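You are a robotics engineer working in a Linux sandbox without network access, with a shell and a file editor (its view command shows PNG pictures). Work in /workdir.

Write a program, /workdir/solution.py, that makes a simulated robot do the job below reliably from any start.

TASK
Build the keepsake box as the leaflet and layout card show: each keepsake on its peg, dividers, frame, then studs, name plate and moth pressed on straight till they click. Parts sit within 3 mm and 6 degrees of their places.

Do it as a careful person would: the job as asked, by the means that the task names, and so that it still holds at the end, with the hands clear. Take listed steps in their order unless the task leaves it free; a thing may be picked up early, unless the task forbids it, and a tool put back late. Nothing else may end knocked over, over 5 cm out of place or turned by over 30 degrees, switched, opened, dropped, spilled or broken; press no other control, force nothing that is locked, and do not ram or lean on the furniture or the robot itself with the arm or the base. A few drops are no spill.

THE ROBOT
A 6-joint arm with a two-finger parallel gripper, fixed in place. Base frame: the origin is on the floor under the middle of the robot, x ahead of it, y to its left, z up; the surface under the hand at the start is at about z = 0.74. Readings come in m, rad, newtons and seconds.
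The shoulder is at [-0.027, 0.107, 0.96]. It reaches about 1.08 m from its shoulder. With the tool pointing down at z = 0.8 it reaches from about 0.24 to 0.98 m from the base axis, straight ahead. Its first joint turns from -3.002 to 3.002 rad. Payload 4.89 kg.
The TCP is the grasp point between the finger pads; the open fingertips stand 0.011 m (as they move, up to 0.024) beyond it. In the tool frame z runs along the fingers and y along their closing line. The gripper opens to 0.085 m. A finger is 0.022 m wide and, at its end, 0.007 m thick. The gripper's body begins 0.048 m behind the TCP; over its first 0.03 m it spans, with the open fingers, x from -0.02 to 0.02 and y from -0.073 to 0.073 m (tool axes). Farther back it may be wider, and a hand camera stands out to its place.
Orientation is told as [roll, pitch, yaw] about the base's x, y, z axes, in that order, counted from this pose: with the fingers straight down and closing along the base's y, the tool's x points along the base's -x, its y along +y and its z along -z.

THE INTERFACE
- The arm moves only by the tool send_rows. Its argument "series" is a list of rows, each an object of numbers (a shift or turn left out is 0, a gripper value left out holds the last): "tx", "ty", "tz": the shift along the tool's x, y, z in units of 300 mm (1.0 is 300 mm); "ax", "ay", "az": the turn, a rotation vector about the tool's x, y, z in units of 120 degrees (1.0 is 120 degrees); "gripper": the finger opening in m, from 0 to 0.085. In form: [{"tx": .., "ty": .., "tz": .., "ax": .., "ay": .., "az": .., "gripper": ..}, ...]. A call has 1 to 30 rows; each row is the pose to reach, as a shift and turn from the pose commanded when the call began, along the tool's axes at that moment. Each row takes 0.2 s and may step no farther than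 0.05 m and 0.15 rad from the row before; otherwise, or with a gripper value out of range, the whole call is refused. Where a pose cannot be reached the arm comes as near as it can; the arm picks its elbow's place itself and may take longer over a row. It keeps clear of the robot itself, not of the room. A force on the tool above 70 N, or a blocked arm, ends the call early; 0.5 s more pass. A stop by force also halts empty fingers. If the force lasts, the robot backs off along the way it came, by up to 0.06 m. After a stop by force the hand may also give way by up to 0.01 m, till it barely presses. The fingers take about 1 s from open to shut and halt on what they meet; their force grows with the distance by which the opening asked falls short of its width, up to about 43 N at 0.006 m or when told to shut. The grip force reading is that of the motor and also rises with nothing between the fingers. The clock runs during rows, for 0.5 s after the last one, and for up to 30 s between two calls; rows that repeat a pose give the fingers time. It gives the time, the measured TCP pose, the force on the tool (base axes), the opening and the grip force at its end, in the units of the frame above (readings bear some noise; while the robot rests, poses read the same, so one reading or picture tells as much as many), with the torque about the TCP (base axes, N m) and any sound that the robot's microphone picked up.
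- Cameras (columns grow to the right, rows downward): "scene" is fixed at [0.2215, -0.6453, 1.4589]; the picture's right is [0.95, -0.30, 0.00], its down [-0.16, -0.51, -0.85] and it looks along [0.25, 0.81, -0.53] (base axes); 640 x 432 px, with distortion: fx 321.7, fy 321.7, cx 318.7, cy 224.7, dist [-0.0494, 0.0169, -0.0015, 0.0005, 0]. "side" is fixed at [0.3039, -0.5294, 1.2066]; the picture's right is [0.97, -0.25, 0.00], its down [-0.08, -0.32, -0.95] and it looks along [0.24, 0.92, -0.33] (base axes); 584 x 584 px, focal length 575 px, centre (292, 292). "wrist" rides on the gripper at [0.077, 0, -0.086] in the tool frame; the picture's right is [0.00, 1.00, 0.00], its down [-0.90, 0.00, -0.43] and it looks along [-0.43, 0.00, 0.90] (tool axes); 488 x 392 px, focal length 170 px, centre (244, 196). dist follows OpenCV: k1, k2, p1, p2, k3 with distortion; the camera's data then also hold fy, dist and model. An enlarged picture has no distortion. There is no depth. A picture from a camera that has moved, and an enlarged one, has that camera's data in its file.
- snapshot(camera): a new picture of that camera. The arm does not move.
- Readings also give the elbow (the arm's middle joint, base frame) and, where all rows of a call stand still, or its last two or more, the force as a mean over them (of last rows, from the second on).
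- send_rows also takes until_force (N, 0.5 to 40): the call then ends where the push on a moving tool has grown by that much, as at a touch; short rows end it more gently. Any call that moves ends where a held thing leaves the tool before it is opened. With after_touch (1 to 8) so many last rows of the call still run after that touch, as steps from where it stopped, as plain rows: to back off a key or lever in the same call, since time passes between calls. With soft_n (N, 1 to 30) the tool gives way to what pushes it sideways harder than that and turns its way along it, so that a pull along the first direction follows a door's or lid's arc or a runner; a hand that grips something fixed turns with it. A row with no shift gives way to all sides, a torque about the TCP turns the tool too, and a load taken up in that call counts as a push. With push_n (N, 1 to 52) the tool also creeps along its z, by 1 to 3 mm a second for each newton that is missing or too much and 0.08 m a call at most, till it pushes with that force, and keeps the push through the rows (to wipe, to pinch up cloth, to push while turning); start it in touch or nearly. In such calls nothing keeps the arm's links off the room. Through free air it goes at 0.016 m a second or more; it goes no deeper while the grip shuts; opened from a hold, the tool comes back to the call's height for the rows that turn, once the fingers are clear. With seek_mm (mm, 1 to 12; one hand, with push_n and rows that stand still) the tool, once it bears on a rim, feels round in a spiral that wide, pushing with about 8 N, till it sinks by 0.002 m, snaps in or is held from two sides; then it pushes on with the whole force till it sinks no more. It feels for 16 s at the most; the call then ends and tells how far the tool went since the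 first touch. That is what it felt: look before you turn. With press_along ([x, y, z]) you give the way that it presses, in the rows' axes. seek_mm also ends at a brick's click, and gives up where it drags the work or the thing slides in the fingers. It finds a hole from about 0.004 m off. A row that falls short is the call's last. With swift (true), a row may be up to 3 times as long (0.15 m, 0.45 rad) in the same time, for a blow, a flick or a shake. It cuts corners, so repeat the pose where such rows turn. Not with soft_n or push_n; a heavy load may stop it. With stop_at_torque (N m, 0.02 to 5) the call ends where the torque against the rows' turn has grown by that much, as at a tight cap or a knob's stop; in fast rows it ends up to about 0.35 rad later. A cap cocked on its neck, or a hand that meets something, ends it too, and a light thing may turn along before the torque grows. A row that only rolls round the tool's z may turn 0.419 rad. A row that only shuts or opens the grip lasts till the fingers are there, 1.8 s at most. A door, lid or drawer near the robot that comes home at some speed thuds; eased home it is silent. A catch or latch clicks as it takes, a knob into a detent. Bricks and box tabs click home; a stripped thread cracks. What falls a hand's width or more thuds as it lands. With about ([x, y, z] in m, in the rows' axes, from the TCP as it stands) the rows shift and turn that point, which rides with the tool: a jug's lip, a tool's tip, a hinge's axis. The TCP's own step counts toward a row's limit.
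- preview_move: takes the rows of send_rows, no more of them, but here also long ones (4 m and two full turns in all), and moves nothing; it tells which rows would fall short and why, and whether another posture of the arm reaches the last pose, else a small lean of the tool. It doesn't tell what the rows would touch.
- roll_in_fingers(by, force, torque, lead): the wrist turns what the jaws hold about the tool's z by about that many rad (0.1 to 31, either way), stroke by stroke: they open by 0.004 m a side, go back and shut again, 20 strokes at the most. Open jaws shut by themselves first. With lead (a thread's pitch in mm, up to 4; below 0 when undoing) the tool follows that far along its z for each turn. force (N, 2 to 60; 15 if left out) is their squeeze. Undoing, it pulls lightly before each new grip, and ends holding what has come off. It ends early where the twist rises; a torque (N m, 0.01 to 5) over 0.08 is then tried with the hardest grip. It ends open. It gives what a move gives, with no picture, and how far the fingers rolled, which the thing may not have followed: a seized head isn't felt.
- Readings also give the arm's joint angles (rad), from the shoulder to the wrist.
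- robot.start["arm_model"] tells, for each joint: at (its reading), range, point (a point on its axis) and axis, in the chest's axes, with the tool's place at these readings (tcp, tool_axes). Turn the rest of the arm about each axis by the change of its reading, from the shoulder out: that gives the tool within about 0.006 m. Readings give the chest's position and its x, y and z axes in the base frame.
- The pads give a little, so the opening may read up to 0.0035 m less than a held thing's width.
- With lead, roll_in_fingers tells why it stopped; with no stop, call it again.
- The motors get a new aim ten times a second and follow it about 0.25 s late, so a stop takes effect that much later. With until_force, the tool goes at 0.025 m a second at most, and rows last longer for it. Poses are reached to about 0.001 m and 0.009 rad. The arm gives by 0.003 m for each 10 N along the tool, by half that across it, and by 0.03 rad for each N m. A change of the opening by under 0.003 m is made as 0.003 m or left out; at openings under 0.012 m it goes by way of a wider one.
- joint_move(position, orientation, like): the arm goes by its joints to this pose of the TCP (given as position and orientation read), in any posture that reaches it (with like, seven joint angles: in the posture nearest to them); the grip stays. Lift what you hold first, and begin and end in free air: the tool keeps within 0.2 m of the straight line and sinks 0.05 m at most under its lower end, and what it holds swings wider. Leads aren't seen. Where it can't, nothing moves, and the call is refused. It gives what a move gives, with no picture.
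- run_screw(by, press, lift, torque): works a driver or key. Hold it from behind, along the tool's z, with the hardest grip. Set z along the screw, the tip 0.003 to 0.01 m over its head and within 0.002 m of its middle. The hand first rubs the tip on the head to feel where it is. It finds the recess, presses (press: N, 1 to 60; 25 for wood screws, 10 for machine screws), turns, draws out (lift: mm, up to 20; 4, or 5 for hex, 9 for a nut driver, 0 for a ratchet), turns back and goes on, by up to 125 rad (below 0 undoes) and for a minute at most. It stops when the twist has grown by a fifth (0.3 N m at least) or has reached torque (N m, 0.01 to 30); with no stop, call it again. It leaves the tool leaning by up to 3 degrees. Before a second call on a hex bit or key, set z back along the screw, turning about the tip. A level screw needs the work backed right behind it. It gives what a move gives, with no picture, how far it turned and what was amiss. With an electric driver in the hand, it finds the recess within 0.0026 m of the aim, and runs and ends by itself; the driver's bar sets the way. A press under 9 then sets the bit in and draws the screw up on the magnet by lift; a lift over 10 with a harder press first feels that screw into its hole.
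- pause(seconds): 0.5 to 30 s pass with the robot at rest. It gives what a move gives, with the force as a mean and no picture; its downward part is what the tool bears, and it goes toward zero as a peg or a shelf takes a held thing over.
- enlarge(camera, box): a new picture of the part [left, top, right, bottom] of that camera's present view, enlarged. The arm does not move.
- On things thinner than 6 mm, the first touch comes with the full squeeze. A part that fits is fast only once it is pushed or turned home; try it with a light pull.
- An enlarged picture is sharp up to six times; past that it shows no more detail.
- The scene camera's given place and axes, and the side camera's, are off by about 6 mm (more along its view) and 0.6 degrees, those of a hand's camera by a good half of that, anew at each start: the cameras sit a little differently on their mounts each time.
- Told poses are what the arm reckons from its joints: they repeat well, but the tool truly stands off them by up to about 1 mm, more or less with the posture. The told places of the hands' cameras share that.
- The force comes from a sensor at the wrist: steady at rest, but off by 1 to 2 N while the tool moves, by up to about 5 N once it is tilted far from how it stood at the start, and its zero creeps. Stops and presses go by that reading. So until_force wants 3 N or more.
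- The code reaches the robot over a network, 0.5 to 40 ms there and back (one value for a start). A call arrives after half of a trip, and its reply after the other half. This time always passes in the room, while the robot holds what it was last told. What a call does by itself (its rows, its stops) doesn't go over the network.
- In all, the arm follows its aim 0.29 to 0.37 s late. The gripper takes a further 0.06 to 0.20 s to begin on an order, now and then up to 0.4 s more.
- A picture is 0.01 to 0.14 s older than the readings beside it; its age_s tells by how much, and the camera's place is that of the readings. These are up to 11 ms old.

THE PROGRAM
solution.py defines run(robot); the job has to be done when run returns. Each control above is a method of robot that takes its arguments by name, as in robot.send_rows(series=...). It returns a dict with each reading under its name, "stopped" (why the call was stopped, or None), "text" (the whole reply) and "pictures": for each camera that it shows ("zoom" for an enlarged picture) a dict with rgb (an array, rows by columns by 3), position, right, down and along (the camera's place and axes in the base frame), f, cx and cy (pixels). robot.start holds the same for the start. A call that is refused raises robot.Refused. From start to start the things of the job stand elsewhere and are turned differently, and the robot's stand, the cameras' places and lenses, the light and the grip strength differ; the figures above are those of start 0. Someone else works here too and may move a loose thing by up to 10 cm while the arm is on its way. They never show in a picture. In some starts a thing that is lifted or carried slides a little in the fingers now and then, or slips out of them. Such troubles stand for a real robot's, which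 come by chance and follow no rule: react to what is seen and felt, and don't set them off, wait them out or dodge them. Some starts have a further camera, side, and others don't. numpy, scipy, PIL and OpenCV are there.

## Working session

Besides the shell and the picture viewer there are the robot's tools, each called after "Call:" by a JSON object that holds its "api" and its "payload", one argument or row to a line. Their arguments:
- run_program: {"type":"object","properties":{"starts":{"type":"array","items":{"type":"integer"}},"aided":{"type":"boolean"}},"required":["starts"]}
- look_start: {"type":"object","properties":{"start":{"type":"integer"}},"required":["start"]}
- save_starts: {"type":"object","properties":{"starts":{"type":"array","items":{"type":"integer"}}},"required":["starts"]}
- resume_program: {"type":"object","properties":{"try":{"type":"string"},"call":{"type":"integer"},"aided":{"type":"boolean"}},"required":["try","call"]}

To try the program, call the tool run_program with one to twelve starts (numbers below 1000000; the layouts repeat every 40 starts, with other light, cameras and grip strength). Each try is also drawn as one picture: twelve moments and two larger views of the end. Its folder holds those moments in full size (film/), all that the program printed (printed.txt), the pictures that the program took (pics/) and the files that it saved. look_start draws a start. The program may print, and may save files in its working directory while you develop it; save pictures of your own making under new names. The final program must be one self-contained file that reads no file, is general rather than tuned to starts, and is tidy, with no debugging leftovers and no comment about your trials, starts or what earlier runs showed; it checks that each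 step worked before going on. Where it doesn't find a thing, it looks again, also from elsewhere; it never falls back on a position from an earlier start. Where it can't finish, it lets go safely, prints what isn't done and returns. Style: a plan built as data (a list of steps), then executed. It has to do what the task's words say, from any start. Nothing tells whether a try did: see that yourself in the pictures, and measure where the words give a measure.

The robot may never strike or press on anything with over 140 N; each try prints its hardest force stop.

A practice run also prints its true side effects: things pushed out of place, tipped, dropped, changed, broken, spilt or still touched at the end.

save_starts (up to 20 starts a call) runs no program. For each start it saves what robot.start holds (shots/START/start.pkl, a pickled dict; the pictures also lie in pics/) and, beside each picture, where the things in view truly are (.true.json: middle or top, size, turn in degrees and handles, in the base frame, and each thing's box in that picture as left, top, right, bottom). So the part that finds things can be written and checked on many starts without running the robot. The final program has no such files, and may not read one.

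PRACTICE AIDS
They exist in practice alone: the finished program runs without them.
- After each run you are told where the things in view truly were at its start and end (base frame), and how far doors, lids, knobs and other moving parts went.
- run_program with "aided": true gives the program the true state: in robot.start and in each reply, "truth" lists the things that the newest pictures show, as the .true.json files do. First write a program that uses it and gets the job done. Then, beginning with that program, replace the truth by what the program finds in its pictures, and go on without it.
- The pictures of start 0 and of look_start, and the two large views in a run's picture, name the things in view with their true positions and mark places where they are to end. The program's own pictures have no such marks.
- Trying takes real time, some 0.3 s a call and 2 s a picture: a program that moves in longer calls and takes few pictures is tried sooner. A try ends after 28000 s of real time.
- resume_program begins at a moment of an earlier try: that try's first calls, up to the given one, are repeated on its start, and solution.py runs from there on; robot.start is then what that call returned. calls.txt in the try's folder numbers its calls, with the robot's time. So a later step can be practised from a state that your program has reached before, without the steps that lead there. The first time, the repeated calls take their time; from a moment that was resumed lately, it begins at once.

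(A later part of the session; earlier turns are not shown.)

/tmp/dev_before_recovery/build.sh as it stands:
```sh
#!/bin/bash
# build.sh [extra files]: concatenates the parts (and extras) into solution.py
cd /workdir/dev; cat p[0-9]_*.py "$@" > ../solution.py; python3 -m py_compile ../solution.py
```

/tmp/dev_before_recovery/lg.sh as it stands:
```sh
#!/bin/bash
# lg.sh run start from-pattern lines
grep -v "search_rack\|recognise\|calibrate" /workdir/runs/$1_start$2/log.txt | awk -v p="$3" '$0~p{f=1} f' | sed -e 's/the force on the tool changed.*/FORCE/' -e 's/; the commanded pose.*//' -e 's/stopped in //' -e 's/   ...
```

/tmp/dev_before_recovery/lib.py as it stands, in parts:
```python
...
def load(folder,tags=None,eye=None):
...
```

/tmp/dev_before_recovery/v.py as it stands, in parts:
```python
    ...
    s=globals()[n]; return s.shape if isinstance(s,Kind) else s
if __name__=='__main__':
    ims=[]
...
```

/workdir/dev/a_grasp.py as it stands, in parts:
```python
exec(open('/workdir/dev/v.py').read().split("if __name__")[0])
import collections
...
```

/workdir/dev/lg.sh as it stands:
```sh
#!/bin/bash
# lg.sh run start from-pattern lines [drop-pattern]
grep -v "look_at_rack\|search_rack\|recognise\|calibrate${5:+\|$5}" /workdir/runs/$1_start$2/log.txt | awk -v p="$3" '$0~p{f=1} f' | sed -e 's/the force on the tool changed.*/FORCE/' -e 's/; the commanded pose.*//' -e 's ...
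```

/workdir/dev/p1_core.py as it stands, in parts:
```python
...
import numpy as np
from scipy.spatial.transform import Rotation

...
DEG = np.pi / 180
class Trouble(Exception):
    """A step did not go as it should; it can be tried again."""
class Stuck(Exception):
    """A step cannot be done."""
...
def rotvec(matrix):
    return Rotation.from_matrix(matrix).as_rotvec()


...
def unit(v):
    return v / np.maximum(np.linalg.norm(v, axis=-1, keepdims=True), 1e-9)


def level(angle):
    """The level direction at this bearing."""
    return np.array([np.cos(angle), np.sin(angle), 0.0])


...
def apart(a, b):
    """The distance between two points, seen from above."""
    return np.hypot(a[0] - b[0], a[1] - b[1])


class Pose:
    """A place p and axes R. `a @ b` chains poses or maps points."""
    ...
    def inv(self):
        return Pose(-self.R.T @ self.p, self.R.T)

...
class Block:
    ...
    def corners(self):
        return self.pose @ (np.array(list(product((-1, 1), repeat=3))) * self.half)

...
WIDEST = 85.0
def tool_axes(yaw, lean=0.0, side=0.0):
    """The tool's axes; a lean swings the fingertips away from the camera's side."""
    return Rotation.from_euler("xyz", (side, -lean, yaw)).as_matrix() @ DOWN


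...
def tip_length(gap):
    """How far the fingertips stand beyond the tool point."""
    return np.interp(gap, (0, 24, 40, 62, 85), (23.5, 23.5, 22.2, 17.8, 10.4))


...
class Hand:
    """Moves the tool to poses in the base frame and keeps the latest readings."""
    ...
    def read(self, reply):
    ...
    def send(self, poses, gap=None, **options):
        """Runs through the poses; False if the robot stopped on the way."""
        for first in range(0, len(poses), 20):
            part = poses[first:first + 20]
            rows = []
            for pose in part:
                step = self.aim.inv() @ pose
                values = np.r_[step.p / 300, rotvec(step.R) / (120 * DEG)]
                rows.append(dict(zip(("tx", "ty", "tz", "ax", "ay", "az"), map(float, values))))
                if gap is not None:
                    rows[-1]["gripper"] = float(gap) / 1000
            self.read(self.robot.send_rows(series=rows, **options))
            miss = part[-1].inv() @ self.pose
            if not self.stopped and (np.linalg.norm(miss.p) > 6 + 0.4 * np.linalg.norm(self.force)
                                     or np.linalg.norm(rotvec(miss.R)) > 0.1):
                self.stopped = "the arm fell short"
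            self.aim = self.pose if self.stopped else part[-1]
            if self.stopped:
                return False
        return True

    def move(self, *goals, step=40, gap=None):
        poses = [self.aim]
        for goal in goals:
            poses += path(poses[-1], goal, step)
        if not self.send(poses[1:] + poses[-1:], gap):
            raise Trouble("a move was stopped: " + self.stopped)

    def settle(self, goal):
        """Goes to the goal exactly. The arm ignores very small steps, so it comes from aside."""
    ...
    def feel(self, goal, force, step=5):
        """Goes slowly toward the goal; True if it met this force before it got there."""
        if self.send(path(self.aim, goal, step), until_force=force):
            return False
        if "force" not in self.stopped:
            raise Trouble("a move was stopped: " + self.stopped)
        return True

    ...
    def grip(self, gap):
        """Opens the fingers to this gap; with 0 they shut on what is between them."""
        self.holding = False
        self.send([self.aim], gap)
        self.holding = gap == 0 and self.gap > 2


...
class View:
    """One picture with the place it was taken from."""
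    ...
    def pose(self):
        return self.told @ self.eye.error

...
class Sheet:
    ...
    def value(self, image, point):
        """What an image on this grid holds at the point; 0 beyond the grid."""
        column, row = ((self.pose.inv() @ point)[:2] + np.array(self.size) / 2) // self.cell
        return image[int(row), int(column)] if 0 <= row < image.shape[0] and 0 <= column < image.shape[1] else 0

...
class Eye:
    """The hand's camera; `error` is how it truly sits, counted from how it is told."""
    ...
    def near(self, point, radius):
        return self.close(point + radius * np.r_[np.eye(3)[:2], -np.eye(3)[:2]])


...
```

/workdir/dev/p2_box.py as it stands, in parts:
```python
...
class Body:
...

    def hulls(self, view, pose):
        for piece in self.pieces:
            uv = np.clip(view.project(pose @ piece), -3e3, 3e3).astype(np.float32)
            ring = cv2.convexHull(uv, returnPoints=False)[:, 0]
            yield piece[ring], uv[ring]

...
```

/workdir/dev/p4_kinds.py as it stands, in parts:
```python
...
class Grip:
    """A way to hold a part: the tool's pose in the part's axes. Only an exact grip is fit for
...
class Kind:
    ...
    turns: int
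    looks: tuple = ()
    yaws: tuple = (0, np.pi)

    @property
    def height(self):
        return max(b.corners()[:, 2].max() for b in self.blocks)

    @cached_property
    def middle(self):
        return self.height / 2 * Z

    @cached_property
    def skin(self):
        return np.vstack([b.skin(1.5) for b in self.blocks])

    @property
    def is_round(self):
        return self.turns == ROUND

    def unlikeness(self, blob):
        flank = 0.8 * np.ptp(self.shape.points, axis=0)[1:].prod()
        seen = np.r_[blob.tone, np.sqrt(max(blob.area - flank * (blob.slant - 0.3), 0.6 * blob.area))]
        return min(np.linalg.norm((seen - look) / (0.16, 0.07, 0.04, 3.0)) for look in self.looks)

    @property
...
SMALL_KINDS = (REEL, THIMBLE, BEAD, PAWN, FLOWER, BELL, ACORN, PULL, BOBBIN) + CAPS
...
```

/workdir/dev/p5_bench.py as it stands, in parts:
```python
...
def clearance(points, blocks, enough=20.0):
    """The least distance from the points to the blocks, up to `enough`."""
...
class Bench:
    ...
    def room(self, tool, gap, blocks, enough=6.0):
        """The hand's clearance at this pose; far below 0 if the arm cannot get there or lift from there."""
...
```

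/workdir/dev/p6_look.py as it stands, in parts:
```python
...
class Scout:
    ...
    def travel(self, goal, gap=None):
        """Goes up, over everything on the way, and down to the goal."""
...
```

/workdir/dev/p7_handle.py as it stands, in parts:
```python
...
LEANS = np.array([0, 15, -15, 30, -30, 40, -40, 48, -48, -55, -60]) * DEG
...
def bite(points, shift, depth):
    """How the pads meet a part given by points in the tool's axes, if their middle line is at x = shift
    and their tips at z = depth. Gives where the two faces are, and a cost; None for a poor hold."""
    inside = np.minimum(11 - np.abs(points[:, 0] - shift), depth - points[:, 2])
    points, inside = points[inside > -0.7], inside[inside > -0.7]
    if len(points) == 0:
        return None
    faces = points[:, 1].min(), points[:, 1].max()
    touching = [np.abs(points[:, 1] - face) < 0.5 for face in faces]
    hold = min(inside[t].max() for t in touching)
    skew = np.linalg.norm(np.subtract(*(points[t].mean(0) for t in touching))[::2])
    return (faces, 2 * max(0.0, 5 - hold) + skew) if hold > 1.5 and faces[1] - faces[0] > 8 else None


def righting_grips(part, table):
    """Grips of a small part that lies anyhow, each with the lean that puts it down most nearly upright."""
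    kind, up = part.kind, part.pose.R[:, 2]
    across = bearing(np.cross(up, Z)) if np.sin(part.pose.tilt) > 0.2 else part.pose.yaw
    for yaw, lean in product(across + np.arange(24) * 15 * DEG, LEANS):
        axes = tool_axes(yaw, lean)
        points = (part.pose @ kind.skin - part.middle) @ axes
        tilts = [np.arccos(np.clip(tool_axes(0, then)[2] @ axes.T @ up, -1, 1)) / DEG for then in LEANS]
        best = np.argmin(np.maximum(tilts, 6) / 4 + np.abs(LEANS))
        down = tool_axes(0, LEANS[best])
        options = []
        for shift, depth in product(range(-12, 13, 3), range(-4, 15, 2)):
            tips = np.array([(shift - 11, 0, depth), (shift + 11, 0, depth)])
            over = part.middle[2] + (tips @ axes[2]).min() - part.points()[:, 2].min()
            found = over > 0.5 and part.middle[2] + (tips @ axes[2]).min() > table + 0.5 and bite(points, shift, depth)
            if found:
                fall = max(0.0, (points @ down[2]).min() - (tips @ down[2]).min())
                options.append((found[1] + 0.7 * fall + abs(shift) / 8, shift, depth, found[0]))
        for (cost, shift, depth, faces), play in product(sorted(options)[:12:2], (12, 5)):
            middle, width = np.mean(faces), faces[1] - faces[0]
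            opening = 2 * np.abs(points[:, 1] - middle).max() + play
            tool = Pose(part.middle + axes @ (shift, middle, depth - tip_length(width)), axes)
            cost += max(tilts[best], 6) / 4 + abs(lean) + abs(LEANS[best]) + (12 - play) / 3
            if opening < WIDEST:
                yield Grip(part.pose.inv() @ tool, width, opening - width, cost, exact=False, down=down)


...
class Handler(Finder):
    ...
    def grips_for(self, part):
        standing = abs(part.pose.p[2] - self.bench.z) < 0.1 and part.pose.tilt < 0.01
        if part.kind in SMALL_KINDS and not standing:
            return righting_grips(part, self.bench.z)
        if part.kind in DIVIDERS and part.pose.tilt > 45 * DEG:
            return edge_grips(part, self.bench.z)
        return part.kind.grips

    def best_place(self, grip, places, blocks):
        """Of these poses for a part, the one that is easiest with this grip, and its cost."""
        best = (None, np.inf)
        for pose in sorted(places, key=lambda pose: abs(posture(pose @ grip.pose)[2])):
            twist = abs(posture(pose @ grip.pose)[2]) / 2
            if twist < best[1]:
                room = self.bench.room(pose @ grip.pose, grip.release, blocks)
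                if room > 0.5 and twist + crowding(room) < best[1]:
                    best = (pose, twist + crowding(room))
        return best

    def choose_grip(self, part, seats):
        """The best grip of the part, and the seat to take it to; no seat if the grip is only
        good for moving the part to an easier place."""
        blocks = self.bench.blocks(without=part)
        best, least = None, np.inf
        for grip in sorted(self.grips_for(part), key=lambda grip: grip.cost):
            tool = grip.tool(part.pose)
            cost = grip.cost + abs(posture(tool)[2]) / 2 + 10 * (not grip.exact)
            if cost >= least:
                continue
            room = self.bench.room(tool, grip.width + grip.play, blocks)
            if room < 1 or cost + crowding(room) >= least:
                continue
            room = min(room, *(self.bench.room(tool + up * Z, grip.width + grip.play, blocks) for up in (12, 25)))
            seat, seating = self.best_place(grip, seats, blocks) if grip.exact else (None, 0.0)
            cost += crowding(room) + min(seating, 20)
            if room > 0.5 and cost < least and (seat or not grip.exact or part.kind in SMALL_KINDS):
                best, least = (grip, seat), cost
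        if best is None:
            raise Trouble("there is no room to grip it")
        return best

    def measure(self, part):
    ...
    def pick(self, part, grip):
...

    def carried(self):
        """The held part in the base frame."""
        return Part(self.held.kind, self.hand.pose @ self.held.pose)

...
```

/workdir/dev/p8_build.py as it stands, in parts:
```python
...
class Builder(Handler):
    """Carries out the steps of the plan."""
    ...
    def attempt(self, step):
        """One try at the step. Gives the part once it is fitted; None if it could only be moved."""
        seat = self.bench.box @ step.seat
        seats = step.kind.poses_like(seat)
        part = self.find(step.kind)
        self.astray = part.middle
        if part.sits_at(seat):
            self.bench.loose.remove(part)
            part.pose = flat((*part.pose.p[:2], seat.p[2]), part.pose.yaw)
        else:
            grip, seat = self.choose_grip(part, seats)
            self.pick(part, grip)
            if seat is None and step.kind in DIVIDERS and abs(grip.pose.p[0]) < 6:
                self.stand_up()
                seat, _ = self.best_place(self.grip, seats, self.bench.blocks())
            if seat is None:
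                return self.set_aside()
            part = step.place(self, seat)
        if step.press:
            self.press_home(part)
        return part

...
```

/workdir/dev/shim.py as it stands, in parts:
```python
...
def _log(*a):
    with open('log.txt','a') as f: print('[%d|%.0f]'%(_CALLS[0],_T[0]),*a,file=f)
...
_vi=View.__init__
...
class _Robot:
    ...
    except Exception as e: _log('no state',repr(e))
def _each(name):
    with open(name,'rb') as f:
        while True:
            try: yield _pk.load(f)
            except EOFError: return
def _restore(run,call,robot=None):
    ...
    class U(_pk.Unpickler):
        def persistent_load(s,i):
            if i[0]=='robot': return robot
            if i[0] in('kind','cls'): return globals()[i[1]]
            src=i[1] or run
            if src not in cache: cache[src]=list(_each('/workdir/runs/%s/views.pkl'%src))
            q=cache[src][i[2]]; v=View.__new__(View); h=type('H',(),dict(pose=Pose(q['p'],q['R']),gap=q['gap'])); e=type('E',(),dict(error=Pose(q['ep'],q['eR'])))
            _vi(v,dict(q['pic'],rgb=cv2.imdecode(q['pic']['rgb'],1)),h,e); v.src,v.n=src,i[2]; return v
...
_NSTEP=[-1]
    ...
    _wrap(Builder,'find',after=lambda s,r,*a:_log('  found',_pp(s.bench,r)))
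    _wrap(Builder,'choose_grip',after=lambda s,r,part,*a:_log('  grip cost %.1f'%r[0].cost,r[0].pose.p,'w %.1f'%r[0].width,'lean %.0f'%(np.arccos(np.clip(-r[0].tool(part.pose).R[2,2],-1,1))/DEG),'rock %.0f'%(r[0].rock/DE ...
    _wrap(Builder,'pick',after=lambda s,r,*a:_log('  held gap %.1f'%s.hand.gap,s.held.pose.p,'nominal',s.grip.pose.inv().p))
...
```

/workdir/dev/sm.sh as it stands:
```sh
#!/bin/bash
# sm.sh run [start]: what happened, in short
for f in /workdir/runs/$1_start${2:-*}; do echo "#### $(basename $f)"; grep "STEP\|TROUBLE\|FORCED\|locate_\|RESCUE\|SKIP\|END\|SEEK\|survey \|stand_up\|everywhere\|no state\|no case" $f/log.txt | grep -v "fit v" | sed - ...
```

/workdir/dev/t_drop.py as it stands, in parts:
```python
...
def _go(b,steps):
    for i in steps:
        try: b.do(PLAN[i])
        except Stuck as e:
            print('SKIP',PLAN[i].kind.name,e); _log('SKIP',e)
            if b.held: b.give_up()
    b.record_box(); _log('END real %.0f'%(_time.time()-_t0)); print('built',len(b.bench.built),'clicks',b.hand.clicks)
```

```bash
cd /workdir; dev/sm.sh 026; grep -h "\] box" runs/026*/log.txt | head -1
```

```text
#### 026_start2
[46] survey 17 blobs 2 boards True ['frame', 'short divider', 'long divider', 'short divider', 'long divider']
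[46] == STEP 0 reel
[63] FORCED DROP at [ 28.8 -27.9 60.14] tilt 50 yaw -98
[84] locate_small v38-41 [57.5 28.5 18.06] tilt 90 yaw 1 score 1.0 cpu 2
[87] grip 3.7 w 24.0 lean 30 play 12 RESCUE then 55 -> tilt 5
[120] locate_small v49-52 [189.3 8.9 14.02] tilt 180 yaw 86 score 0.9 cpu 2
[144] == STEP 4 flower
[162] FORCED DROP at [ -4.6 -31.0 85.09] tilt 50 yaw -77
[184] locate_small v71-74 [-25.6 -29.1 17.94] tilt 85 yaw -95 score 0.8 cpu 2
[187] grip 3.8 w 24.0 lean 30 play 12 RESCUE then 48 -> tilt 7
[215] locate_small v80-83 [-123.5 -137.6 11.25] tilt 1 yaw 93 score 0.7 cpu 2
[239] == STEP 6 acorn
[256] FORCED DROP at [ 16.3 -42.4 62.75] tilt 50 yaw -110
[278] locate_small v102-105 [37.4 -8.3 16.05] tilt 100 yaw -8 score 1.0 cpu 2
[281] grip 8.2 w 19.2 lean 40 play 15 RESCUE then 55 -> tilt 5
[289] !! TROUBLE in pick what the fingers closed on is 0 mm wide
[308] locate_small v113-116 [39.3 2.1 15.73] tilt 102 yaw -7 score 0.9 cpu 2
[311] grip 18.5 w 32.0 lean 15 play 12 RESCUE then 60 -> tilt 65
[341] locate_small v124-127 [177.2 9.5 10.15] tilt 98 yaw -42 score 0.9 cpu 2
[344] grip 5.5 w 22.2 lean 30 play 12 RESCUE then 60 -> tilt 8
[377] locate_small v135-138 [191.2 7.9 13.58] tilt 1 yaw 45 score 0.8 cpu 2
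[401] == STEP 7 pull
[420] FORCED DROP at [-69.2 30.1 72.9 ] tilt 0 yaw -118
[441] locate_small v157-160 [-71.0 -13.2 20.01] tilt 140 yaw -155 score 1.0 cpu 3
[444] grip 34.1 w 31.7 lean 48 play 5 RESCUE then 60 -> tilt 76
[476] locate_small v167-170 [-266.8 -60.6 11.1 ] tilt 77 yaw 126 score 0.9 cpu 2
[479] grip 3.3 w 24.0 lean 48 play 12 RESCUE then 30 -> tilt 1
[510] locate_small v177-180 [-267.1 -62.6 12.37] tilt 1 yaw 85 score 0.9 cpu 2
[534] == STEP 8 bobbin
[551] FORCED DROP at [52.0 22.9 68.94] tilt 50 yaw -114
[572] locate_small v199-202 [63.5 16.0 16.07] tilt 90 yaw 58 score 1.0 cpu 2
[575] grip 5.6 w 20.0 lean 40 play 12 RESCUE then 48 -> tilt 2
[606] locate_small v210-213 [188.0 9.0 10.63] tilt 180 yaw 45 score 0.9 cpu 2
[633] END
#### 026_start5
[46] survey 15 blobs 2 boards True ['frame', 'short divider', 'long divider', 'short divider', 'long divider']
[46] == STEP 1 thimble
[66] FORCED DROP at [ 59.9 -12.1 70.27] tilt 50 yaw -160
[87] locate_small v40-43 [ 71.9 -37.2 14.66] tilt 97 yaw 20 score 0.9 cpu 2
[90] grip 20.6 w 27.6 lean 15 play 12 RESCUE then 60 -> tilt 63
[119] locate_small v49-52 [ 182.4 -133.6 8.61] tilt 97 yaw 150 score 0.8 cpu 2
[122] grip 4.1 w 18.6 lean 40 play 13 RESCUE then 48 -> tilt 9
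[151] locate_small v58-61 [ 189.3 -135.0 11.46] tilt 0 yaw 85 score 0.7 cpu 2
[175] == STEP 2 bead
[192] FORCED DROP at [ 0.9 51.9 79.5 ] tilt 0 yaw -135
[213] locate_small v80-83 [57.5 64.0 18.17] tilt 113 yaw -162 score 0.8 cpu 3
[215] grip 16.3 w 26.5 lean 15 play 12 RESCUE then 48 -> tilt 14
[242] locate_small v89-92 [ 188.6 -133.9 10.08] tilt 179 yaw 85 score 0.9 cpu 2
[266] == STEP 5 bell
[284] FORCED DROP at [100.9 -97.0 87.89] tilt 50 yaw -89
[302] locate_small v109-112 [ 98.8 -115.4 14.31] tilt 0 yaw 65 score 0.7 cpu 3
[306] !! TROUBLE in pick it is no longer where it was seen
[321] locate_small v118-121 [ 153.3 -154.1 14.26] tilt 0 yaw 45 score 0.8 cpu 2
[345] == STEP 6 acorn
[362] FORCED DROP at [ 48.7 -25.6 59.7 ] tilt 0 yaw -170
[384] locate_small v140-143 [ 48.4 -26.3 19.52] tilt 0 yaw 46 score 0.8 cpu 2
[387] grip 1.6 w 19.2 lean 0 play 15 RESCUE then 0 -> tilt 0
[394] !! TROUBLE in pick what the fingers closed on is 0 mm wide
[395] !! TROUBLE in free_hand a move was stopped: the arm fell short
[414] locate_small v151-154 [ 46.9 -26.0 19.49] tilt 0 yaw 85 score 0.8 cpu 3
[417] grip 1.5 w 19.1 lean 0 play 15 RESCUE then 0 -> tilt 0
[425] !! TROUBLE in pick a move was stopped: the part slipped out
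[444] locate_small v162-165 [ 47.2 -25.2 19.66] tilt 0 yaw 5 score 0.8 cpu 3
[447] grip 1.5 w 19.2 lean 0 play 15 RESCUE then 0 -> tilt 0
[453] !! TROUBLE in pick what the fingers closed on is 0 mm wide
[454] !! TROUBLE in free_hand a move was stopped: the arm fell short
[473] locate_small v173-176 [ 47.2 -25. 19.69] tilt 0 yaw 86 score 0.8 cpu 2
[476] grip 1.5 w 19.2 lean 0 play 15 RESCUE then 0 -> tilt 0
[506] locate_small v184-187 [213.4 -15.2 13.51] tilt 1 yaw 66 score 0.8 cpu 2
[530] == STEP 7 pull
[547] FORCED DROP at [244.3 6.4 71.16] tilt 50 yaw 140
[568] locate_small v206-209 [248.7 37.2 10.98] tilt 79 yaw -24 score 0.7 cpu 3
[570] grip 3.1 w 24.0 lean 48 play 12 RESCUE then 30 -> tilt 1
[599] locate_small v216-219 [332.8 8.9 12.56] tilt 0 yaw 45 score 0.8 cpu 2
[625] END
#### 026_start8
[46] survey 16 blobs 2 boards True ['frame', 'short divider', 'long divider', 'short divider', 'long divider']
[46] == STEP 0 reel
[64] FORCED DROP at [203.7 193.7 61.3 ] tilt 0 yaw -139
[83] locate_small v36-39 [203.5 214.8 14.26] tilt 180 yaw 155 score 0.9 cpu 2
[108] == STEP 1 thimble
[122] !! TROUBLE in pick it is no longer where it was seen
[137] locate_small v58-61 [ 101.9 -131.6 11.77] tilt 0 yaw 155 score 0.7 cpu 2
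[152] FORCED DROP at [ 76.1 -83.7 80.6 ] tilt 0 yaw 154
[169] locate_small v69-72 [ 76.0 -83.0 49.66] tilt 0 yaw 175 score 0.8 cpu 2
[172] grip 1.5 w 18.6 lean 0 play 13 RESCUE then 0 -> tilt 0
[203] locate_small v80-83 [188.9 -15.7 11.55] tilt 0 yaw 175 score 0.6 cpu 2
[227] == STEP 4 flower
[244] FORCED DROP at [313.9 95.2 59.2 ] tilt 0 yaw -95
[263] locate_small v101-104 [310.2 80.3 11.11] tilt 131 yaw 73 score 0.7 cpu 3
[266] !! TROUBLE in choose_grip there is no room to grip it
[284] locate_small v110-113 [310.1 80.3 11.2 ] tilt 132 yaw 73 score 0.6 cpu 4
[287] !! TROUBLE in choose_grip there is no room to grip it
[305] locate_small v119-122 [310.2 80.2 11.02] tilt 131 yaw 74 score 0.7 cpu 4
[308] !! TROUBLE in choose_grip there is no room to grip it
[326] locate_small v128-131 [310.3 80.1 11.16] tilt 131 yaw 73 score 0.7 cpu 4
[329] !! TROUBLE in choose_grip there is no room to grip it
[347] locate_small v137-140 [310.2 80.2 11.23] tilt 130 yaw 74 score 0.7 cpu 4
[350] !! TROUBLE in choose_grip there is no room to grip it
[368] locate_small v146-149 [310.1 80.2 11.08] tilt 131 yaw 72 score 0.7 cpu 4
[371] !! TROUBLE in choose_grip there is no room to grip it
[389] locate_small v155-158 [310.2 80.3 11.35] tilt 131 yaw 73 score 0.7 cpu 4
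[392] !! TROUBLE in choose_grip there is no room to grip it
[410] locate_small v164-167 [310.2 80.2 11.14] tilt 131 yaw 74 score 0.7 cpu 4
[413] !! TROUBLE in choose_grip there is no room to grip it
[431] locate_small v173-176 [310.2 80.1 11.23] tilt 131 yaw 73 score 0.7 cpu 4
[434] !! TROUBLE in choose_grip there is no room to grip it
[452] locate_small v182-185 [310.3 80.2 11.08] tilt 130 yaw 72 score 0.7 cpu 4
[455] !! TROUBLE in choose_grip there is no room to grip it
[473] locate_small v191-194 [310.1 80.2 11.12] tilt 131 yaw 73 score 0.7 cpu 4
[476] !! TROUBLE in choose_grip there is no room to grip it
[494] locate_small v200-203 [310.0 80.2 11.41] tilt 131 yaw 73 score 0.7 cpu 4
[497] !! TROUBLE in choose_grip there is no room to grip it
[515] locate_small v209-212 [310.2 80.3 11.31] tilt 131 yaw 73 score 0.7 cpu 4
[518] !! TROUBLE in choose_grip there is no room to grip it
[518] SKIP there is no room to grip it
[518] == STEP 5 bell
[535] FORCED DROP at [165.8 -0.7 59.59] tilt 60 yaw -99
[556] locate_small v225-228 [173.6 9.4 8.42] tilt 104 yaw 143 score 0.9 cpu 2
[559] grip 8.2 w 24.0 lean 40 play 12 RESCUE then 48 -> tilt 16
[591] locate_small v236-239 [190.1 7.7 14.4 ] tilt 0 yaw 135 score 0.8 cpu 2
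[615] == STEP 8 bobbin
[632] FORCED DROP at [260.7 -72.9 52.2 ] tilt 0 yaw -113
[647] locate_small v255-258 [276.6 -85.3 10.28] tilt 90 yaw -128 score 0.9 cpu 2
[650] grip 3.1 w 20.0 lean 40 play 12 RESCUE then 48 -> tilt 2
[674] locate_small v263-266 [357.0 -86.3 10.71] tilt 180 yaw 157 score 0.9 cpu 2
[700] END
[20|29] box [583.06 512.71 740.04] -44.956168816451516 [-1.06 -0.51  2.18] /workdir/runs/026_start2 True
```

```bash
cd /workdir; dev/lg.sh 026 5 "^.387" 12; cat > dev/rs.py <<'E'
# helpers to restore a saved state offline
exec(open('/workdir/dev/v.py').read().split("if __name__")[0])
_s=open('/workdir/dev/shim.py').read()
import pickle as _pk, io as _io
_CALLS=[0]; _vi=View.__init__
exec(_s[_s.index('def _each'):_s.index('_NSTEP=')])
def cases(run):
    cache={}
    class U(_pk.Unpickler):
        def persistent_load(s,i):
            if i[0]=='robot': return None
            if i[0] in('kind','cls'): return globals()[i[1]]
            src=i[1] or run
            if src not in cache: cache[src]=list(_each('/workdir/runs/%s/views.pkl'%src))
            q=cache[src][i[2]]; v=View.__new__(View); h=type('H',(),dict(pose=Pose(q['p'],q['R']),gap=q['gap'])); e=type('E',(),dict(error=Pose(q['ep'],q['eR'])))
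            _vi(v,dict(q['pic'],rgb=cv2.imdecode(q['pic']['rgb'],1)),h,e); v.src,v.n,v.tag=src,i[2],q['tag']; return v
    for d in _each('/workdir/runs/%s/cases.pkl'%run):
        yield d['call'],d['name'],(lambda d=d:U(_io.BytesIO(d['data'])).load())
E
cat > /tmp/a.py <<'E'
exec(open('/workdir/dev/rs.py').read())
b,d=_restore('026_start8',287)
for x in b.bench.blobs: print(b.bench.box.inv()@x.pose.p,x.size,x.area)
for p in b.bench.loose: print(p.kind.name,b.bench.box.inv()@p.middle)
print(b.bench.box.inv()@b.bench.rack.p)
E
python3 /tmp/a.py; python3 dev/v.py 4 0.7 026:8:101,102,103,104 026:2:157,158,159,160
```

```text
[387|624] found [ 48.48 -26.32 19.52] tilt 0 yaw 46
[387|624] grip cost 1.6 [-0.03 0.07 40.9 ] w 19.2 lean 0 rock 0 play 15 seat False RESCUE then 0 -> tilt 0
[389|629] fit v145 measure<pick ACORN share 0.85 d(tool) [-0.1 -0.03 -0. ] dyaw 0.00 
[389|629] fit v145 measure<pick ACORN share 0.87 d(tool) [-0.11 -0.02 -0. ] dyaw 0.00 
[392|633] rows 4 {'until_force': 5} z 786.8 gap 34.7 F [-0.2 0.4 0.2] 
[393|635] rows 1 {} z 796.4 gap 0.0 F [-3.8 -1.8 20.9] 
[394|637] !! TROUBLE in pick what the fingers closed on is 0 mm wide
[394|637] free_hand
[395|639] !! TROUBLE in free_hand a move was stopped: the arm fell short
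[395|639] free_hand
[406|653] lead [ 49.71 -24.32 10. ]
[414|669] locate_small v151-154 [ 46.97 -26.03 19.49] tilt 0 yaw 85 score 0.82 cpu 3
[-140.75  -42.21   10.  ] [16.76 14.88] 180.5
[-145.19  -90.76   10.  ] [15.69 13.69] 168.5
[-377.04  141.46   10.  ] [66.41 22.55] 1373.0
[225.77  89.58  10.  ] [14.3   8.47] 101.5
[319.37 181.51  10.  ] [73.05  9.01] 440.5
[ -9.   149.24  10.  ] [16.92 15.86] 197.0
[-104.78  175.88   10.  ] [43.29 31.  ] 1027.0
[-150.78  118.46   10.  ] [17.36 15.28] 200.5
[ 161.9  -149.22   10.  ] [24.07 23.94] 426.0
[287.51 -76.13  10.  ] [28.11 24.8 ] 501.0
[197.06 -94.52  10.  ] [23.53 22.15] 380.5
[ 288.56 -120.76   10.  ] [30.06 26.08] 583.0
[253.21   1.3   10.  ] [24.2  22.91] 417.0
[309.89 -24.13  10.  ] [29.98 25.23] 560.0
frame [-299.  -61.    6.]
short divider [262.12  67.58  20.5 ]
long divider [262.13 102.57  20.5 ]
short divider [262.26 137.48  20.5 ]
long divider [261.47 172.45  20.5 ]
flower [310.15  80.38  11.2 ]
[261. 119.   0.]
```

View /workdir/pics/m.png

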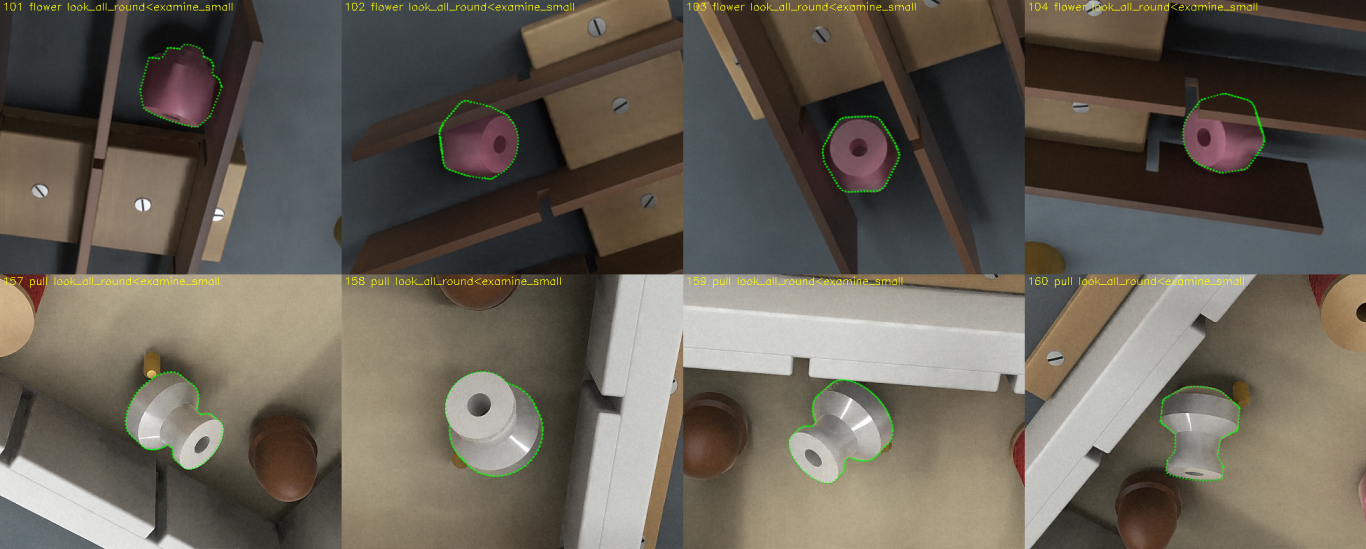

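```bash
cd /workdir/dev; python3 - <<'E'
def sub(f,a,b,n=1):
    s=open(f).read(); assert a in s,(f,a); open(f,'w').write(s.replace(a,b,n))
sub('p1_core.py','from scipy.spatial.transform','from scipy.spatial import ConvexHull\nfrom scipy.spatial.transform')
sub('p1_core.py','''            if not self.stopped and (np.linalg.norm(miss.p) > 6 + 0.4 * np.linalg.norm(self.force)
                                     or np.linalg.norm(rotvec(miss.R)) > 0.1):
                self.stopped = "the arm fell short"''','''            far_off = np.linalg.norm(miss.p) > 6 + 0.4 * np.linalg.norm(self.force) or np.linalg.norm(rotvec(miss.R)) > 0.1
            if far_off and not self.stopped and part[-1] is not self.aim:
                self.stopped = "the arm fell short"''')
sub('p2_box.py','''    def hulls(self''','''    @cached_property
    def skin(self):
        """Points about a mm apart all over its surface."""
        points = []
        for a, b, c in np.vstack([piece[ConvexHull(piece).simplices] for piece in self.pieces]):
            n = int(np.linalg.norm([b - a, c - b, a - c], axis=1).max()) + 1
            points += [a + (i * (b - a) + j * (c - a)) / n for i in range(n + 1) for j in range(n + 1 - i)]
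        return np.array(points)[np.unique(np.round(np.array(points) / 1.2), axis=0, return_index=True)[1]]

    def hulls(self''')
sub('p4_kinds.py','''    @cached_property
    def skin(self):
        return np.vstack([b.skin(1.5) for b in self.blocks])

''','')
sub('p7_handle.py','kind.skin','kind.shape.skin')
sub('p7_handle.py','''        options = []
        for shift, depth in product(range(-12, 13, 3), range(-4, 15, 2)):
            tips = np.array([(shift - 11, 0, depth), (shift + 11, 0, depth)])
            over = part.middle[2] + (tips @ axes[2]).min() - part.points()[:, 2].min()
            found = over > 0.5 and part.middle[2] + (tips @ axes[2]).min() > table + 0.5 and bite(points, shift, depth)
            if found:
                fall = max(0.0, (points @ down[2]).min() - (tips @ down[2]).min())
                options.append((found[1] + 0.7 * fall + abs(shift) / 8, shift, depth, found[0]))
        for (cost, shift, depth, faces), play in product(sorted(options)[:12:2], (12, 5)):
            middle, width = np.mean(faces), faces[1] - faces[0]
            opening = 2 * np.abs(points[:, 1] - middle).max() + play
            tool = Pose(part.middle + axes @ (shift, middle, depth - tip_length(width)), axes)
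            cost += max(tilts[best], 6) / 4 + abs(lean) + abs(LEANS[best]) + (12 - play) / 3
            if opening < WIDEST:
                yield Grip(part.pose.inv() @ tool, width, opening - width, cost, exact=False, down=down)
''','''        base = max(tilts[best], 6) / 4 + abs(lean) + abs(LEANS[best])
        underside, then_underside = max((points @ axes[2]).min(), table - part.middle[2]), (points @ down[2]).min()
        for shift, depth in product(range(-12, 13, 3), range(-4, 15, 2)):
            tips = np.array([(shift - 11, 0, depth), (shift + 11, 0, depth)])
            found = (tips @ axes[2]).min() > underside + 0.5 and bite(points, shift, depth)
            if found:
                middle, width, cost = found
                cost += base + 0.7 * max(0.0, then_underside - (tips @ down[2]).min()) + abs(shift) / 8
                pose = part.pose.inv() @ Pose(part.middle + axes @ (shift, middle, depth - tip_length(width)), axes)
                spare = 2 * np.abs(points[:, 1] - middle).max() - width
                for play in (12, 5):
                    yield Grip(pose, width, spare + play, cost + (12 - play) / 3, exact=False, down=down)
''')
sub('p7_handle.py','''Gives where the two faces are, and a cost; None for a poor hold."""''','''Gives the y of the middle between them, their gap and a cost; None for a poor hold."""''')
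sub('p7_handle.py','''    return (faces, 2 * max(0.0, 5 - hold) + skew) if hold > 1.5 and faces[1] - faces[0] > 8 else None''','''    if hold < 1.5 or skew > 14 or np.ptp(faces) < 8:
        return None
    return np.mean(faces), np.ptp(faces), 2 * max(0.0, 5 - hold) + skew''')
sub('p7_handle.py','''        if best is None:
            raise Trouble("there is no room to grip it")
        return best
''','''        return best
''')
sub('p7_handle.py','''good for moving the part to an easier place."""
        blocks = self.bench.blocks(without=part)
        best, least = None, np.inf''','''good for moving the part to an easier place, and no grip if there is no room for any."""
        blocks = self.bench.blocks(without=part)
        best, least = (None, None), np.inf''')
sub('p7_handle.py','''    def carried(self):''','''    def drag(self, part):
        """Draws a part that cannot be gripped toward more room, with the shut fingertips on top of it."""
        hand, bench, points = self.hand, self.bench, part.points()
        blocks = bench.blocks(without=part)
        beside = [b for b in blocks if b.corners()[:, 2].max() > points[:, 2].min() + 3]
        core = part.middle + 0.6 * (points[::max(1, len(points) // 40)] - part.middle)
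        top = np.r_[part.middle[:2], points[:, 2].max() + tip_length(0)]
        now, ways = clearance(core, beside, 30), []
        for way, length in product(np.arange(24) * 15 * DEG, (15, 30, 50)):
            rooms = [clearance(core + t * length * level(way), beside, 30) for t in np.linspace(0.2, 1, 5)]
            if min(rooms) > min(now, 4) - 0.5 and bench.sheet.value(bench.bare, top + (length + 30) * level(way)) >= (
                    apart(top, bench.box.p) > 300):
                ways.append((length / 20 - rooms[-1], length * level(way)))
        for _, pull in sorted(ways, key=lambda way: way[0]):
            for yaw, ahead in product(np.arange(24) * 15 * DEG, (0, 5)):
                tool = Pose(top + ahead * unit(pull), tool_axes(yaw))
                if all(bench.room(tool + t * pull + -3 * Z, 0, blocks, 1) >= 1 for t in (0, 0.5, 1)):
                    self.travel(tool + 45 * Z)
                    hand.grip(0)
                    hand.settle(tool + 30 * Z)
                    hand.feel(tool + -8 * Z, 3)
                    hand.feel(hand.aim + (pull - 2 * Z), 8)
                    hand.move(hand.aim + 50 * Z, step=10)
                    bench.loose.remove(part)
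                    return
        raise Stuck("there is no room to grip it")

    def carried(self):''')
sub('p8_build.py','''            self.pick(part, grip)
''','''            if grip is None:
                return self.drag(part)
            self.pick(part, grip)
''')
sub('shim.py',"""after=lambda s,r,part,*a:_log('  grip cost""","""after=lambda s,r,part,*a:_log('  NO GRIP -> RESCUE by drag') if r[0] is None else _log('  grip cost""")
E
cat > /tmp/a.py <<'E'
exec(open('/workdir/dev/rs.py').read())
import time
t=time.time(); print([len(k.shape.skin) for k in SMALL_KINDS],time.time()-t)
b,d=_restore('026_start8',287)
part=b.bench.loose[-1]; t=time.time(); G=list(b.grips_for(part)); print(len(G),time.time()-t)
g,s=b.choose_grip(part,[]); print(g and (g.cost,g.width,g.play,g.pose.p),time.time()-t)
E
python3 /tmp/a.py
```

```text
[2939, 1868, 2755, 2126, 2325, 2108, 2386, 2507, 2125, 896, 2730, 1934] 3.773348808288574
14840 1.0742177963256836
None 23.11298394203186
```

```bash
cd /workdir/dev; python3 - <<'E'
def sub(f,a,b,n=1):
    s=open(f).read(); assert a in s,(f,a); open(f,'w').write(s.replace(a,b,n))
sub('p7_handle.py',''' and bench.sheet.value(bench.bare, top + (length + 30) * level(way)) >= (
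                    apart(top, bench.box.p) > 300):''',':')
E
cat >> t_drop.py <<'E'
def _resume(robot,run_,call):
    r=_Robot(robot); b,d=_restore(run_,call,r); aim=b.hand.aim; b.hand.read(robot.start); _NSTEP[0]=d['step']
    if d['why']=='free_hand':
        rb=Builder.record_box; first=[1]; astray=b.astray
        def rec(s):
            if not first[0]: return rb(s)
            first[0]=0
        Builder.record_box=rec
        fd=Builder.find; once=[1]
        def find(s,k):
            if once[0]: once[0]=0; s.astray=astray; raise Trouble('resumed')
            return fd(s,k)
        Builder.find=find
    return b,d['step']
E
cat > t_2.py <<'E'
def run(robot):
    b,n=_resume(robot,'026_start8',266); _go(b,[n])
E
./build.sh shim.py t_drop.py t_2.py
```

```text
(no output)
```

Call:
{"api": "resume_program", "payload": {
  "try": "026_start8",
  "call": 266
}}

```text
start 8: the program ran to its end; ended at 1456 s after 377 calls; force stops 0; side effects: none; picture: runs/027_start8/film.png
truly, at the start (base frame, m): long divider middle [0.4, -0.629, 0.76], turned -135.0 degrees; short divider middle [0.375, -0.604, 0.76], turned -135.0 degrees; long divider middle [0.449, -0.678, 0.76], turned -135.0 degrees; short divider middle [0.424, -0.653, 0.76], turned -135.0 degrees; red thread reel middle [0.47, -0.772, 0.754], turned 92.0 degrees; silver thimble middle [0.358, -0.432, 0.752], turned -127.0 degrees; blue melon bead middle [0.276, -0.571, 0.75], turned -44.0 degrees; chess pawn middle [0.306, -0.442, 0.755], turned -63.0 degrees; clay flower middle [0.308, -0.753, 0.751], turned -140.0 degrees; brass bell middle [0.334, -0.549, 0.754], turned -108.0 degrees; wooden acorn middle [0.292, -0.38, 0.754], turned -1.0 degrees; china drawer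 pull middle [0.226, -0.488, 0.752], turned -145.0 degrees; green thread bobbin middle [0.256, -0.52, 0.75], turned -42.0 degrees; face frame middle [0.683, -0.117, 0.746], turned -36.0 degrees; corner stud middle [0.551, -0.204, 0.745], turned 86.0 degrees; corner stud middle [0.583, -0.242, 0.745], turned 140.0 degrees
truly, at the end (base frame, m): long divider middle [0.4, -0.628, 0.761], turned -134.0 degrees; short divider middle [0.375, -0.604, 0.76], turned -136.0 degrees; long divider middle [0.448, -0.677, 0.761], turned -135.0 degrees; short divider middle [0.424, -0.653, 0.76], turned -135.0 degrees; red thread reel middle [0.594, -0.362, 0.76], turned 111.0 degrees; silver thimble middle [0.549, -0.407, 0.758], turned -84.0 degrees; blue melon bead middle [0.276, -0.571, 0.75], turned -44.0 degrees; chess pawn middle [0.306, -0.442, 0.755], turned -63.0 degrees; clay flower middle [0.35, -0.647, 0.751], turned -156.0 degrees; brass bell middle [0.334, -0.549, 0.754], turned -108.0 degrees; wooden acorn middle [0.292, -0.38, 0.754], turned -1.0 degrees; china drawer pull middle [0.226, -0.488, 0.752], turned -145.0 degrees; green thread bobbin middle [0.256, -0.52, 0.75], turned -42.0 degrees; face frame middle [0.683, -0.117, 0.746], turned -36.0 degrees; corner stud middle [0.551, -0.204, 0.745], turned 86.0 degrees; corner stud middle [0.583, -0.242, 0.745], turned 140.0 degrees
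flower: resumed
SKIP flower it could not be set upright
built 2 clicks 0
```

```bash
cd /workdir; dev/lg.sh 027 8 "lead" 14;  dev/sm.sh 027 | tail -4
```

```text
[276|425] lead [302.34 79.9 10. ]
[284|440] locate_small v4-7 [310.24 80.26 10.95] tilt 132 yaw 73 score 0.74 cpu 3
[284|440] look_round
[287|450] found [310.24 80.26 10.95] tilt 132 yaw 73
[287|450] NO GRIP -> RESCUE by drag
[294|488] rows 8 {'until_force': 3} z 788.2 gap 0.0 F [0.1 0.8 1.7] row 8: the force on the tool cha 
[295|489] rows 4 {'until_force': 8} z 786.3 gap 0.0 F [0.1 0.7 0.4] 
[305|506] lead [302.91 80.37 10. ]
[313|522] locate_small v13-16 [310.28 80.25 11.16] tilt 132 yaw 73 score 0.71 cpu 4
[313|522] look_round
[316|531] found [310.28 80.25 11.16] tilt 132 yaw 73
[316|531] NO GRIP -> RESCUE by drag
[322|567] rows 8 {'until_force': 3} z 788.4 gap 0.0 F [-0.1 0.2 1.9] row 8: the force on the tool cha 
[323|569] rows 4 {'until_force': 8} z 786.4 gap 0.0 F [0.1 0.4 0.7] 
[628] locate_small v112-115 [310.1 80.2 11.08] tilt 131 yaw 73 score 0.7 cpu 3
[631] NO GRIP -> RESCUE by drag
[640] SKIP it could not be set upright
[643] END
```

```bash
cd /workdir; cat > dev/t_x.py <<'E'
def run(robot):
    h=Hand(robot); e=Eye(robot,h); ims=[]
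    def shot(): ims.append(e.near(h.pose@(0,0,30),45).rgb[...,::-1].copy()); print(h.pose.p.round(1),h.force,round(h.pose.yaw/DEG))
    shot(); d=level(-135*DEG)
    for k in range(3):
        h.move(h.aim+(d*8-2.5*Z),step=4); shot()
    cv2.imwrite('/workdir/pics/m.png',np.hstack(ims))
E
cat dev/p1_core.py dev/t_x.py > solution.py; sed -n 294,296p runs/027_start8/calls.txt | cut -c1-300
```

```text
294 487.8 s send_rows
295 489.3 s send_rows
296 491.2 s send_rows
```

Call:
{"api": "resume_program", "payload": {
  "try": "027_start8",
  "call": 294
}}

```text
start 8: the program ran to its end; ended at 493 s after 7 calls; force stops 0; side effects: sb flower is still touched; picture: runs/028_start8/film.png
truly, at the start (base frame, m): long divider middle [0.4, -0.629, 0.76], turned -135.0 degrees; short divider middle [0.375, -0.604, 0.76], turned -135.0 degrees; long divider middle [0.449, -0.678, 0.76], turned -135.0 degrees; short divider middle [0.424, -0.653, 0.76], turned -135.0 degrees; red thread reel middle [0.47, -0.772, 0.754], turned 92.0 degrees; silver thimble middle [0.358, -0.432, 0.752], turned -127.0 degrees; blue melon bead middle [0.276, -0.571, 0.75], turned -44.0 degrees; chess pawn middle [0.306, -0.442, 0.755], turned -63.0 degrees; clay flower middle [0.308, -0.753, 0.751], turned -140.0 degrees; brass bell middle [0.334, -0.549, 0.754], turned -108.0 degrees; wooden acorn middle [0.292, -0.38, 0.754], turned -1.0 degrees; china drawer pull middle [0.226, -0.488, 0.752], turned -145.0 degrees; green thread bobbin middle [0.256, -0.52, 0.75], turned -42.0 degrees; face frame middle [0.683, -0.117, 0.746], turned -36.0 degrees; corner stud middle [0.551, -0.204, 0.745], turned 86.0 degrees; corner stud middle [0.583, -0.242, 0.745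], turned 140.0 degrees
truly, at the end (base frame, m): long divider middle [0.4, -0.628, 0.761], turned -134.0 degrees; short divider middle [0.375, -0.604, 0.76], turned -136.0 degrees; long divider middle [0.448, -0.677, 0.761], turned -135.0 degrees; short divider middle [0.424, -0.653, 0.76], turned -135.0 degrees; red thread reel middle [0.594, -0.362, 0.76], turned 111.0 degrees; silver thimble middle [0.549, -0.407, 0.758], turned -84.0 degrees; blue melon bead middle [0.276, -0.571, 0.75], turned -44.0 degrees; chess pawn middle [0.306, -0.442, 0.755], turned -63.0 degrees; clay flower middle [0.342, -0.654, 0.752], turned -148.0 degrees; brass bell middle [0.334, -0.549, 0.754], turned -108.0 degrees; wooden acorn middle [0.292, -0.38, 0.754], turned -1.0 degrees; china drawer pull middle [0.226, -0.488, 0.752], turned -145.0 degrees; green thread bobbin middle [0.256, -0.52, 0.75], turned -42.0 degrees; face frame middle [0.683, -0.117, 0.746], turned -36.0 degrees; corner stud middle [0.551, -0.204, 0.745], turned 86.0 degrees; corner stud middle [0.583, -0.242, 0.745], turned 140.0 degrees
[ 346.8 -650.9  788.6] [0.1 0.8 1.7] -45
[ 340.7 -656.9  787.8] [0.3 0.3 5.1] -45
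[ 334.7 -662.6  785.7] [-0.8 -0.4  4.7] -45
[ 330.  -667.6  781.1] [0.  0.5 2.1] -45
```

View /workdir/pics/m.png

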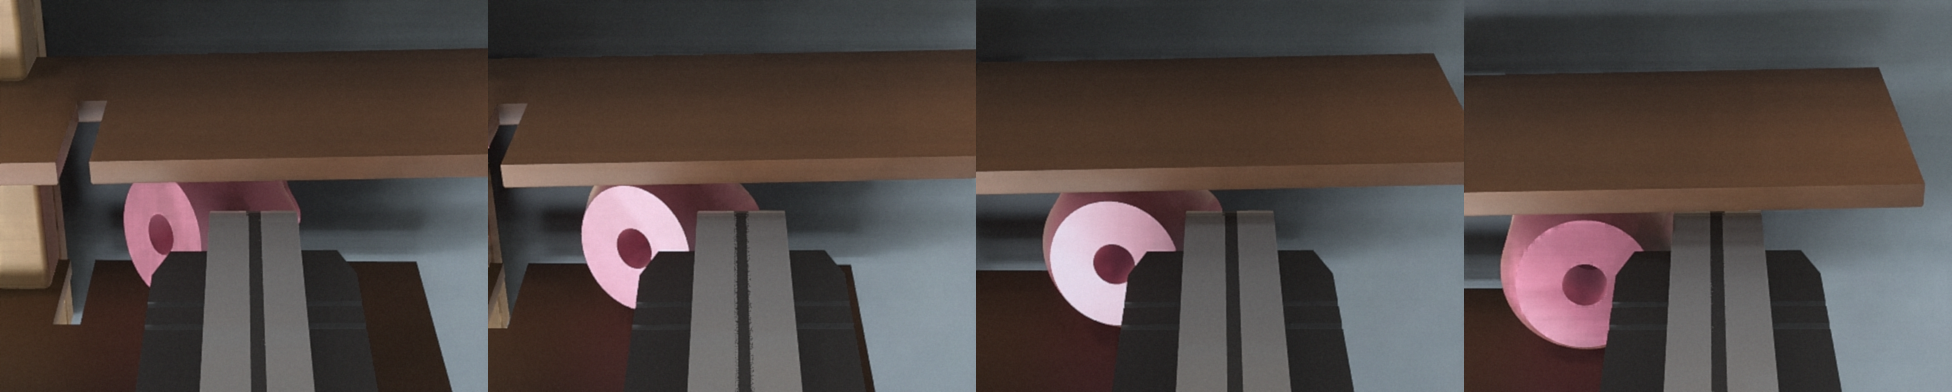

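```bash
cd /workdir/dev; python3 - <<'E'
s=open('p7_handle.py').read()
a=s.index('    def drag'); b=s.index('    def carried')
s=s[:a]+'''    def shove(self, part):
        """Moves a part that cannot be gripped toward more room with the shut fingertips: from behind
        if they fit there, else by rolling it under them."""
        hand, bench, points = self.hand, self.bench, part.points()
        blocks, skin = bench.blocks(without=part), part.pose @ part.kind.shape.skin
        beside = [b for b in blocks if b.corners()[:, 2].max() > points[:, 2].min() + 3]
        core = part.middle + 0.6 * (skin[::40] - part.middle)
        now, shifts = clearance(core, beside, 30), []
        for way, length in product(bench.box.yaw + np.arange(24) * 15 * DEG, (12, 24, 40)):
            rooms = [clearance(core + t * length * level(way), beside, 30) for t in np.linspace(0.2, 1, 5)]
            if min(rooms) > min(now, 4) - 0.5:
                shifts.append((length / 10 - rooms[-1], way, length))
        for depth, (_, way, length), (yaw, half) in product((12, 8, 5, 0), sorted(shifts)[:10],
                                                            ((0, 11), (90, 9), (-90, 9), (180, 11))):
            height = points[:, 2].max() - depth
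            behind = ((part.middle - skin[skin[:, 2] > height - 1]) @ level(way)).max() + (half + 1 if depth else 4)
            tool = Pose(np.r_[part.middle[:2], height + tip_length(0)] - behind * level(way), tool_axes(way + yaw * DEG))
            stroke = (length if depth else 1.5 * length) * level(way) - 4 * (depth == 0) * Z
            if all(bench.room(tool + t * stroke, 0, blocks, 0.5) >= 0.5 for t in (0, 0.5, 1)):
                self.travel(tool + 45 * Z)
                hand.grip(0)
                hand.settle(tool + 30 * Z)
                hand.feel(tool + -4 * (depth == 0) * Z, 4)
                hand.feel(hand.aim + stroke, 10)
                hand.move(hand.aim + 50 * Z, step=10)
                return bench.loose.remove(part)
        raise Stuck("there is no room to grip it")

'''+s[b:]
open('p7_handle.py','w').write(s)
E
sed -i 's/self.drag(part)/self.shove(part)/' p8_build.py; sed -i 's/by drag/by shove/' shim.py; ./build.sh shim.py t_drop.py t_2.py
```

```text
(no output)
```

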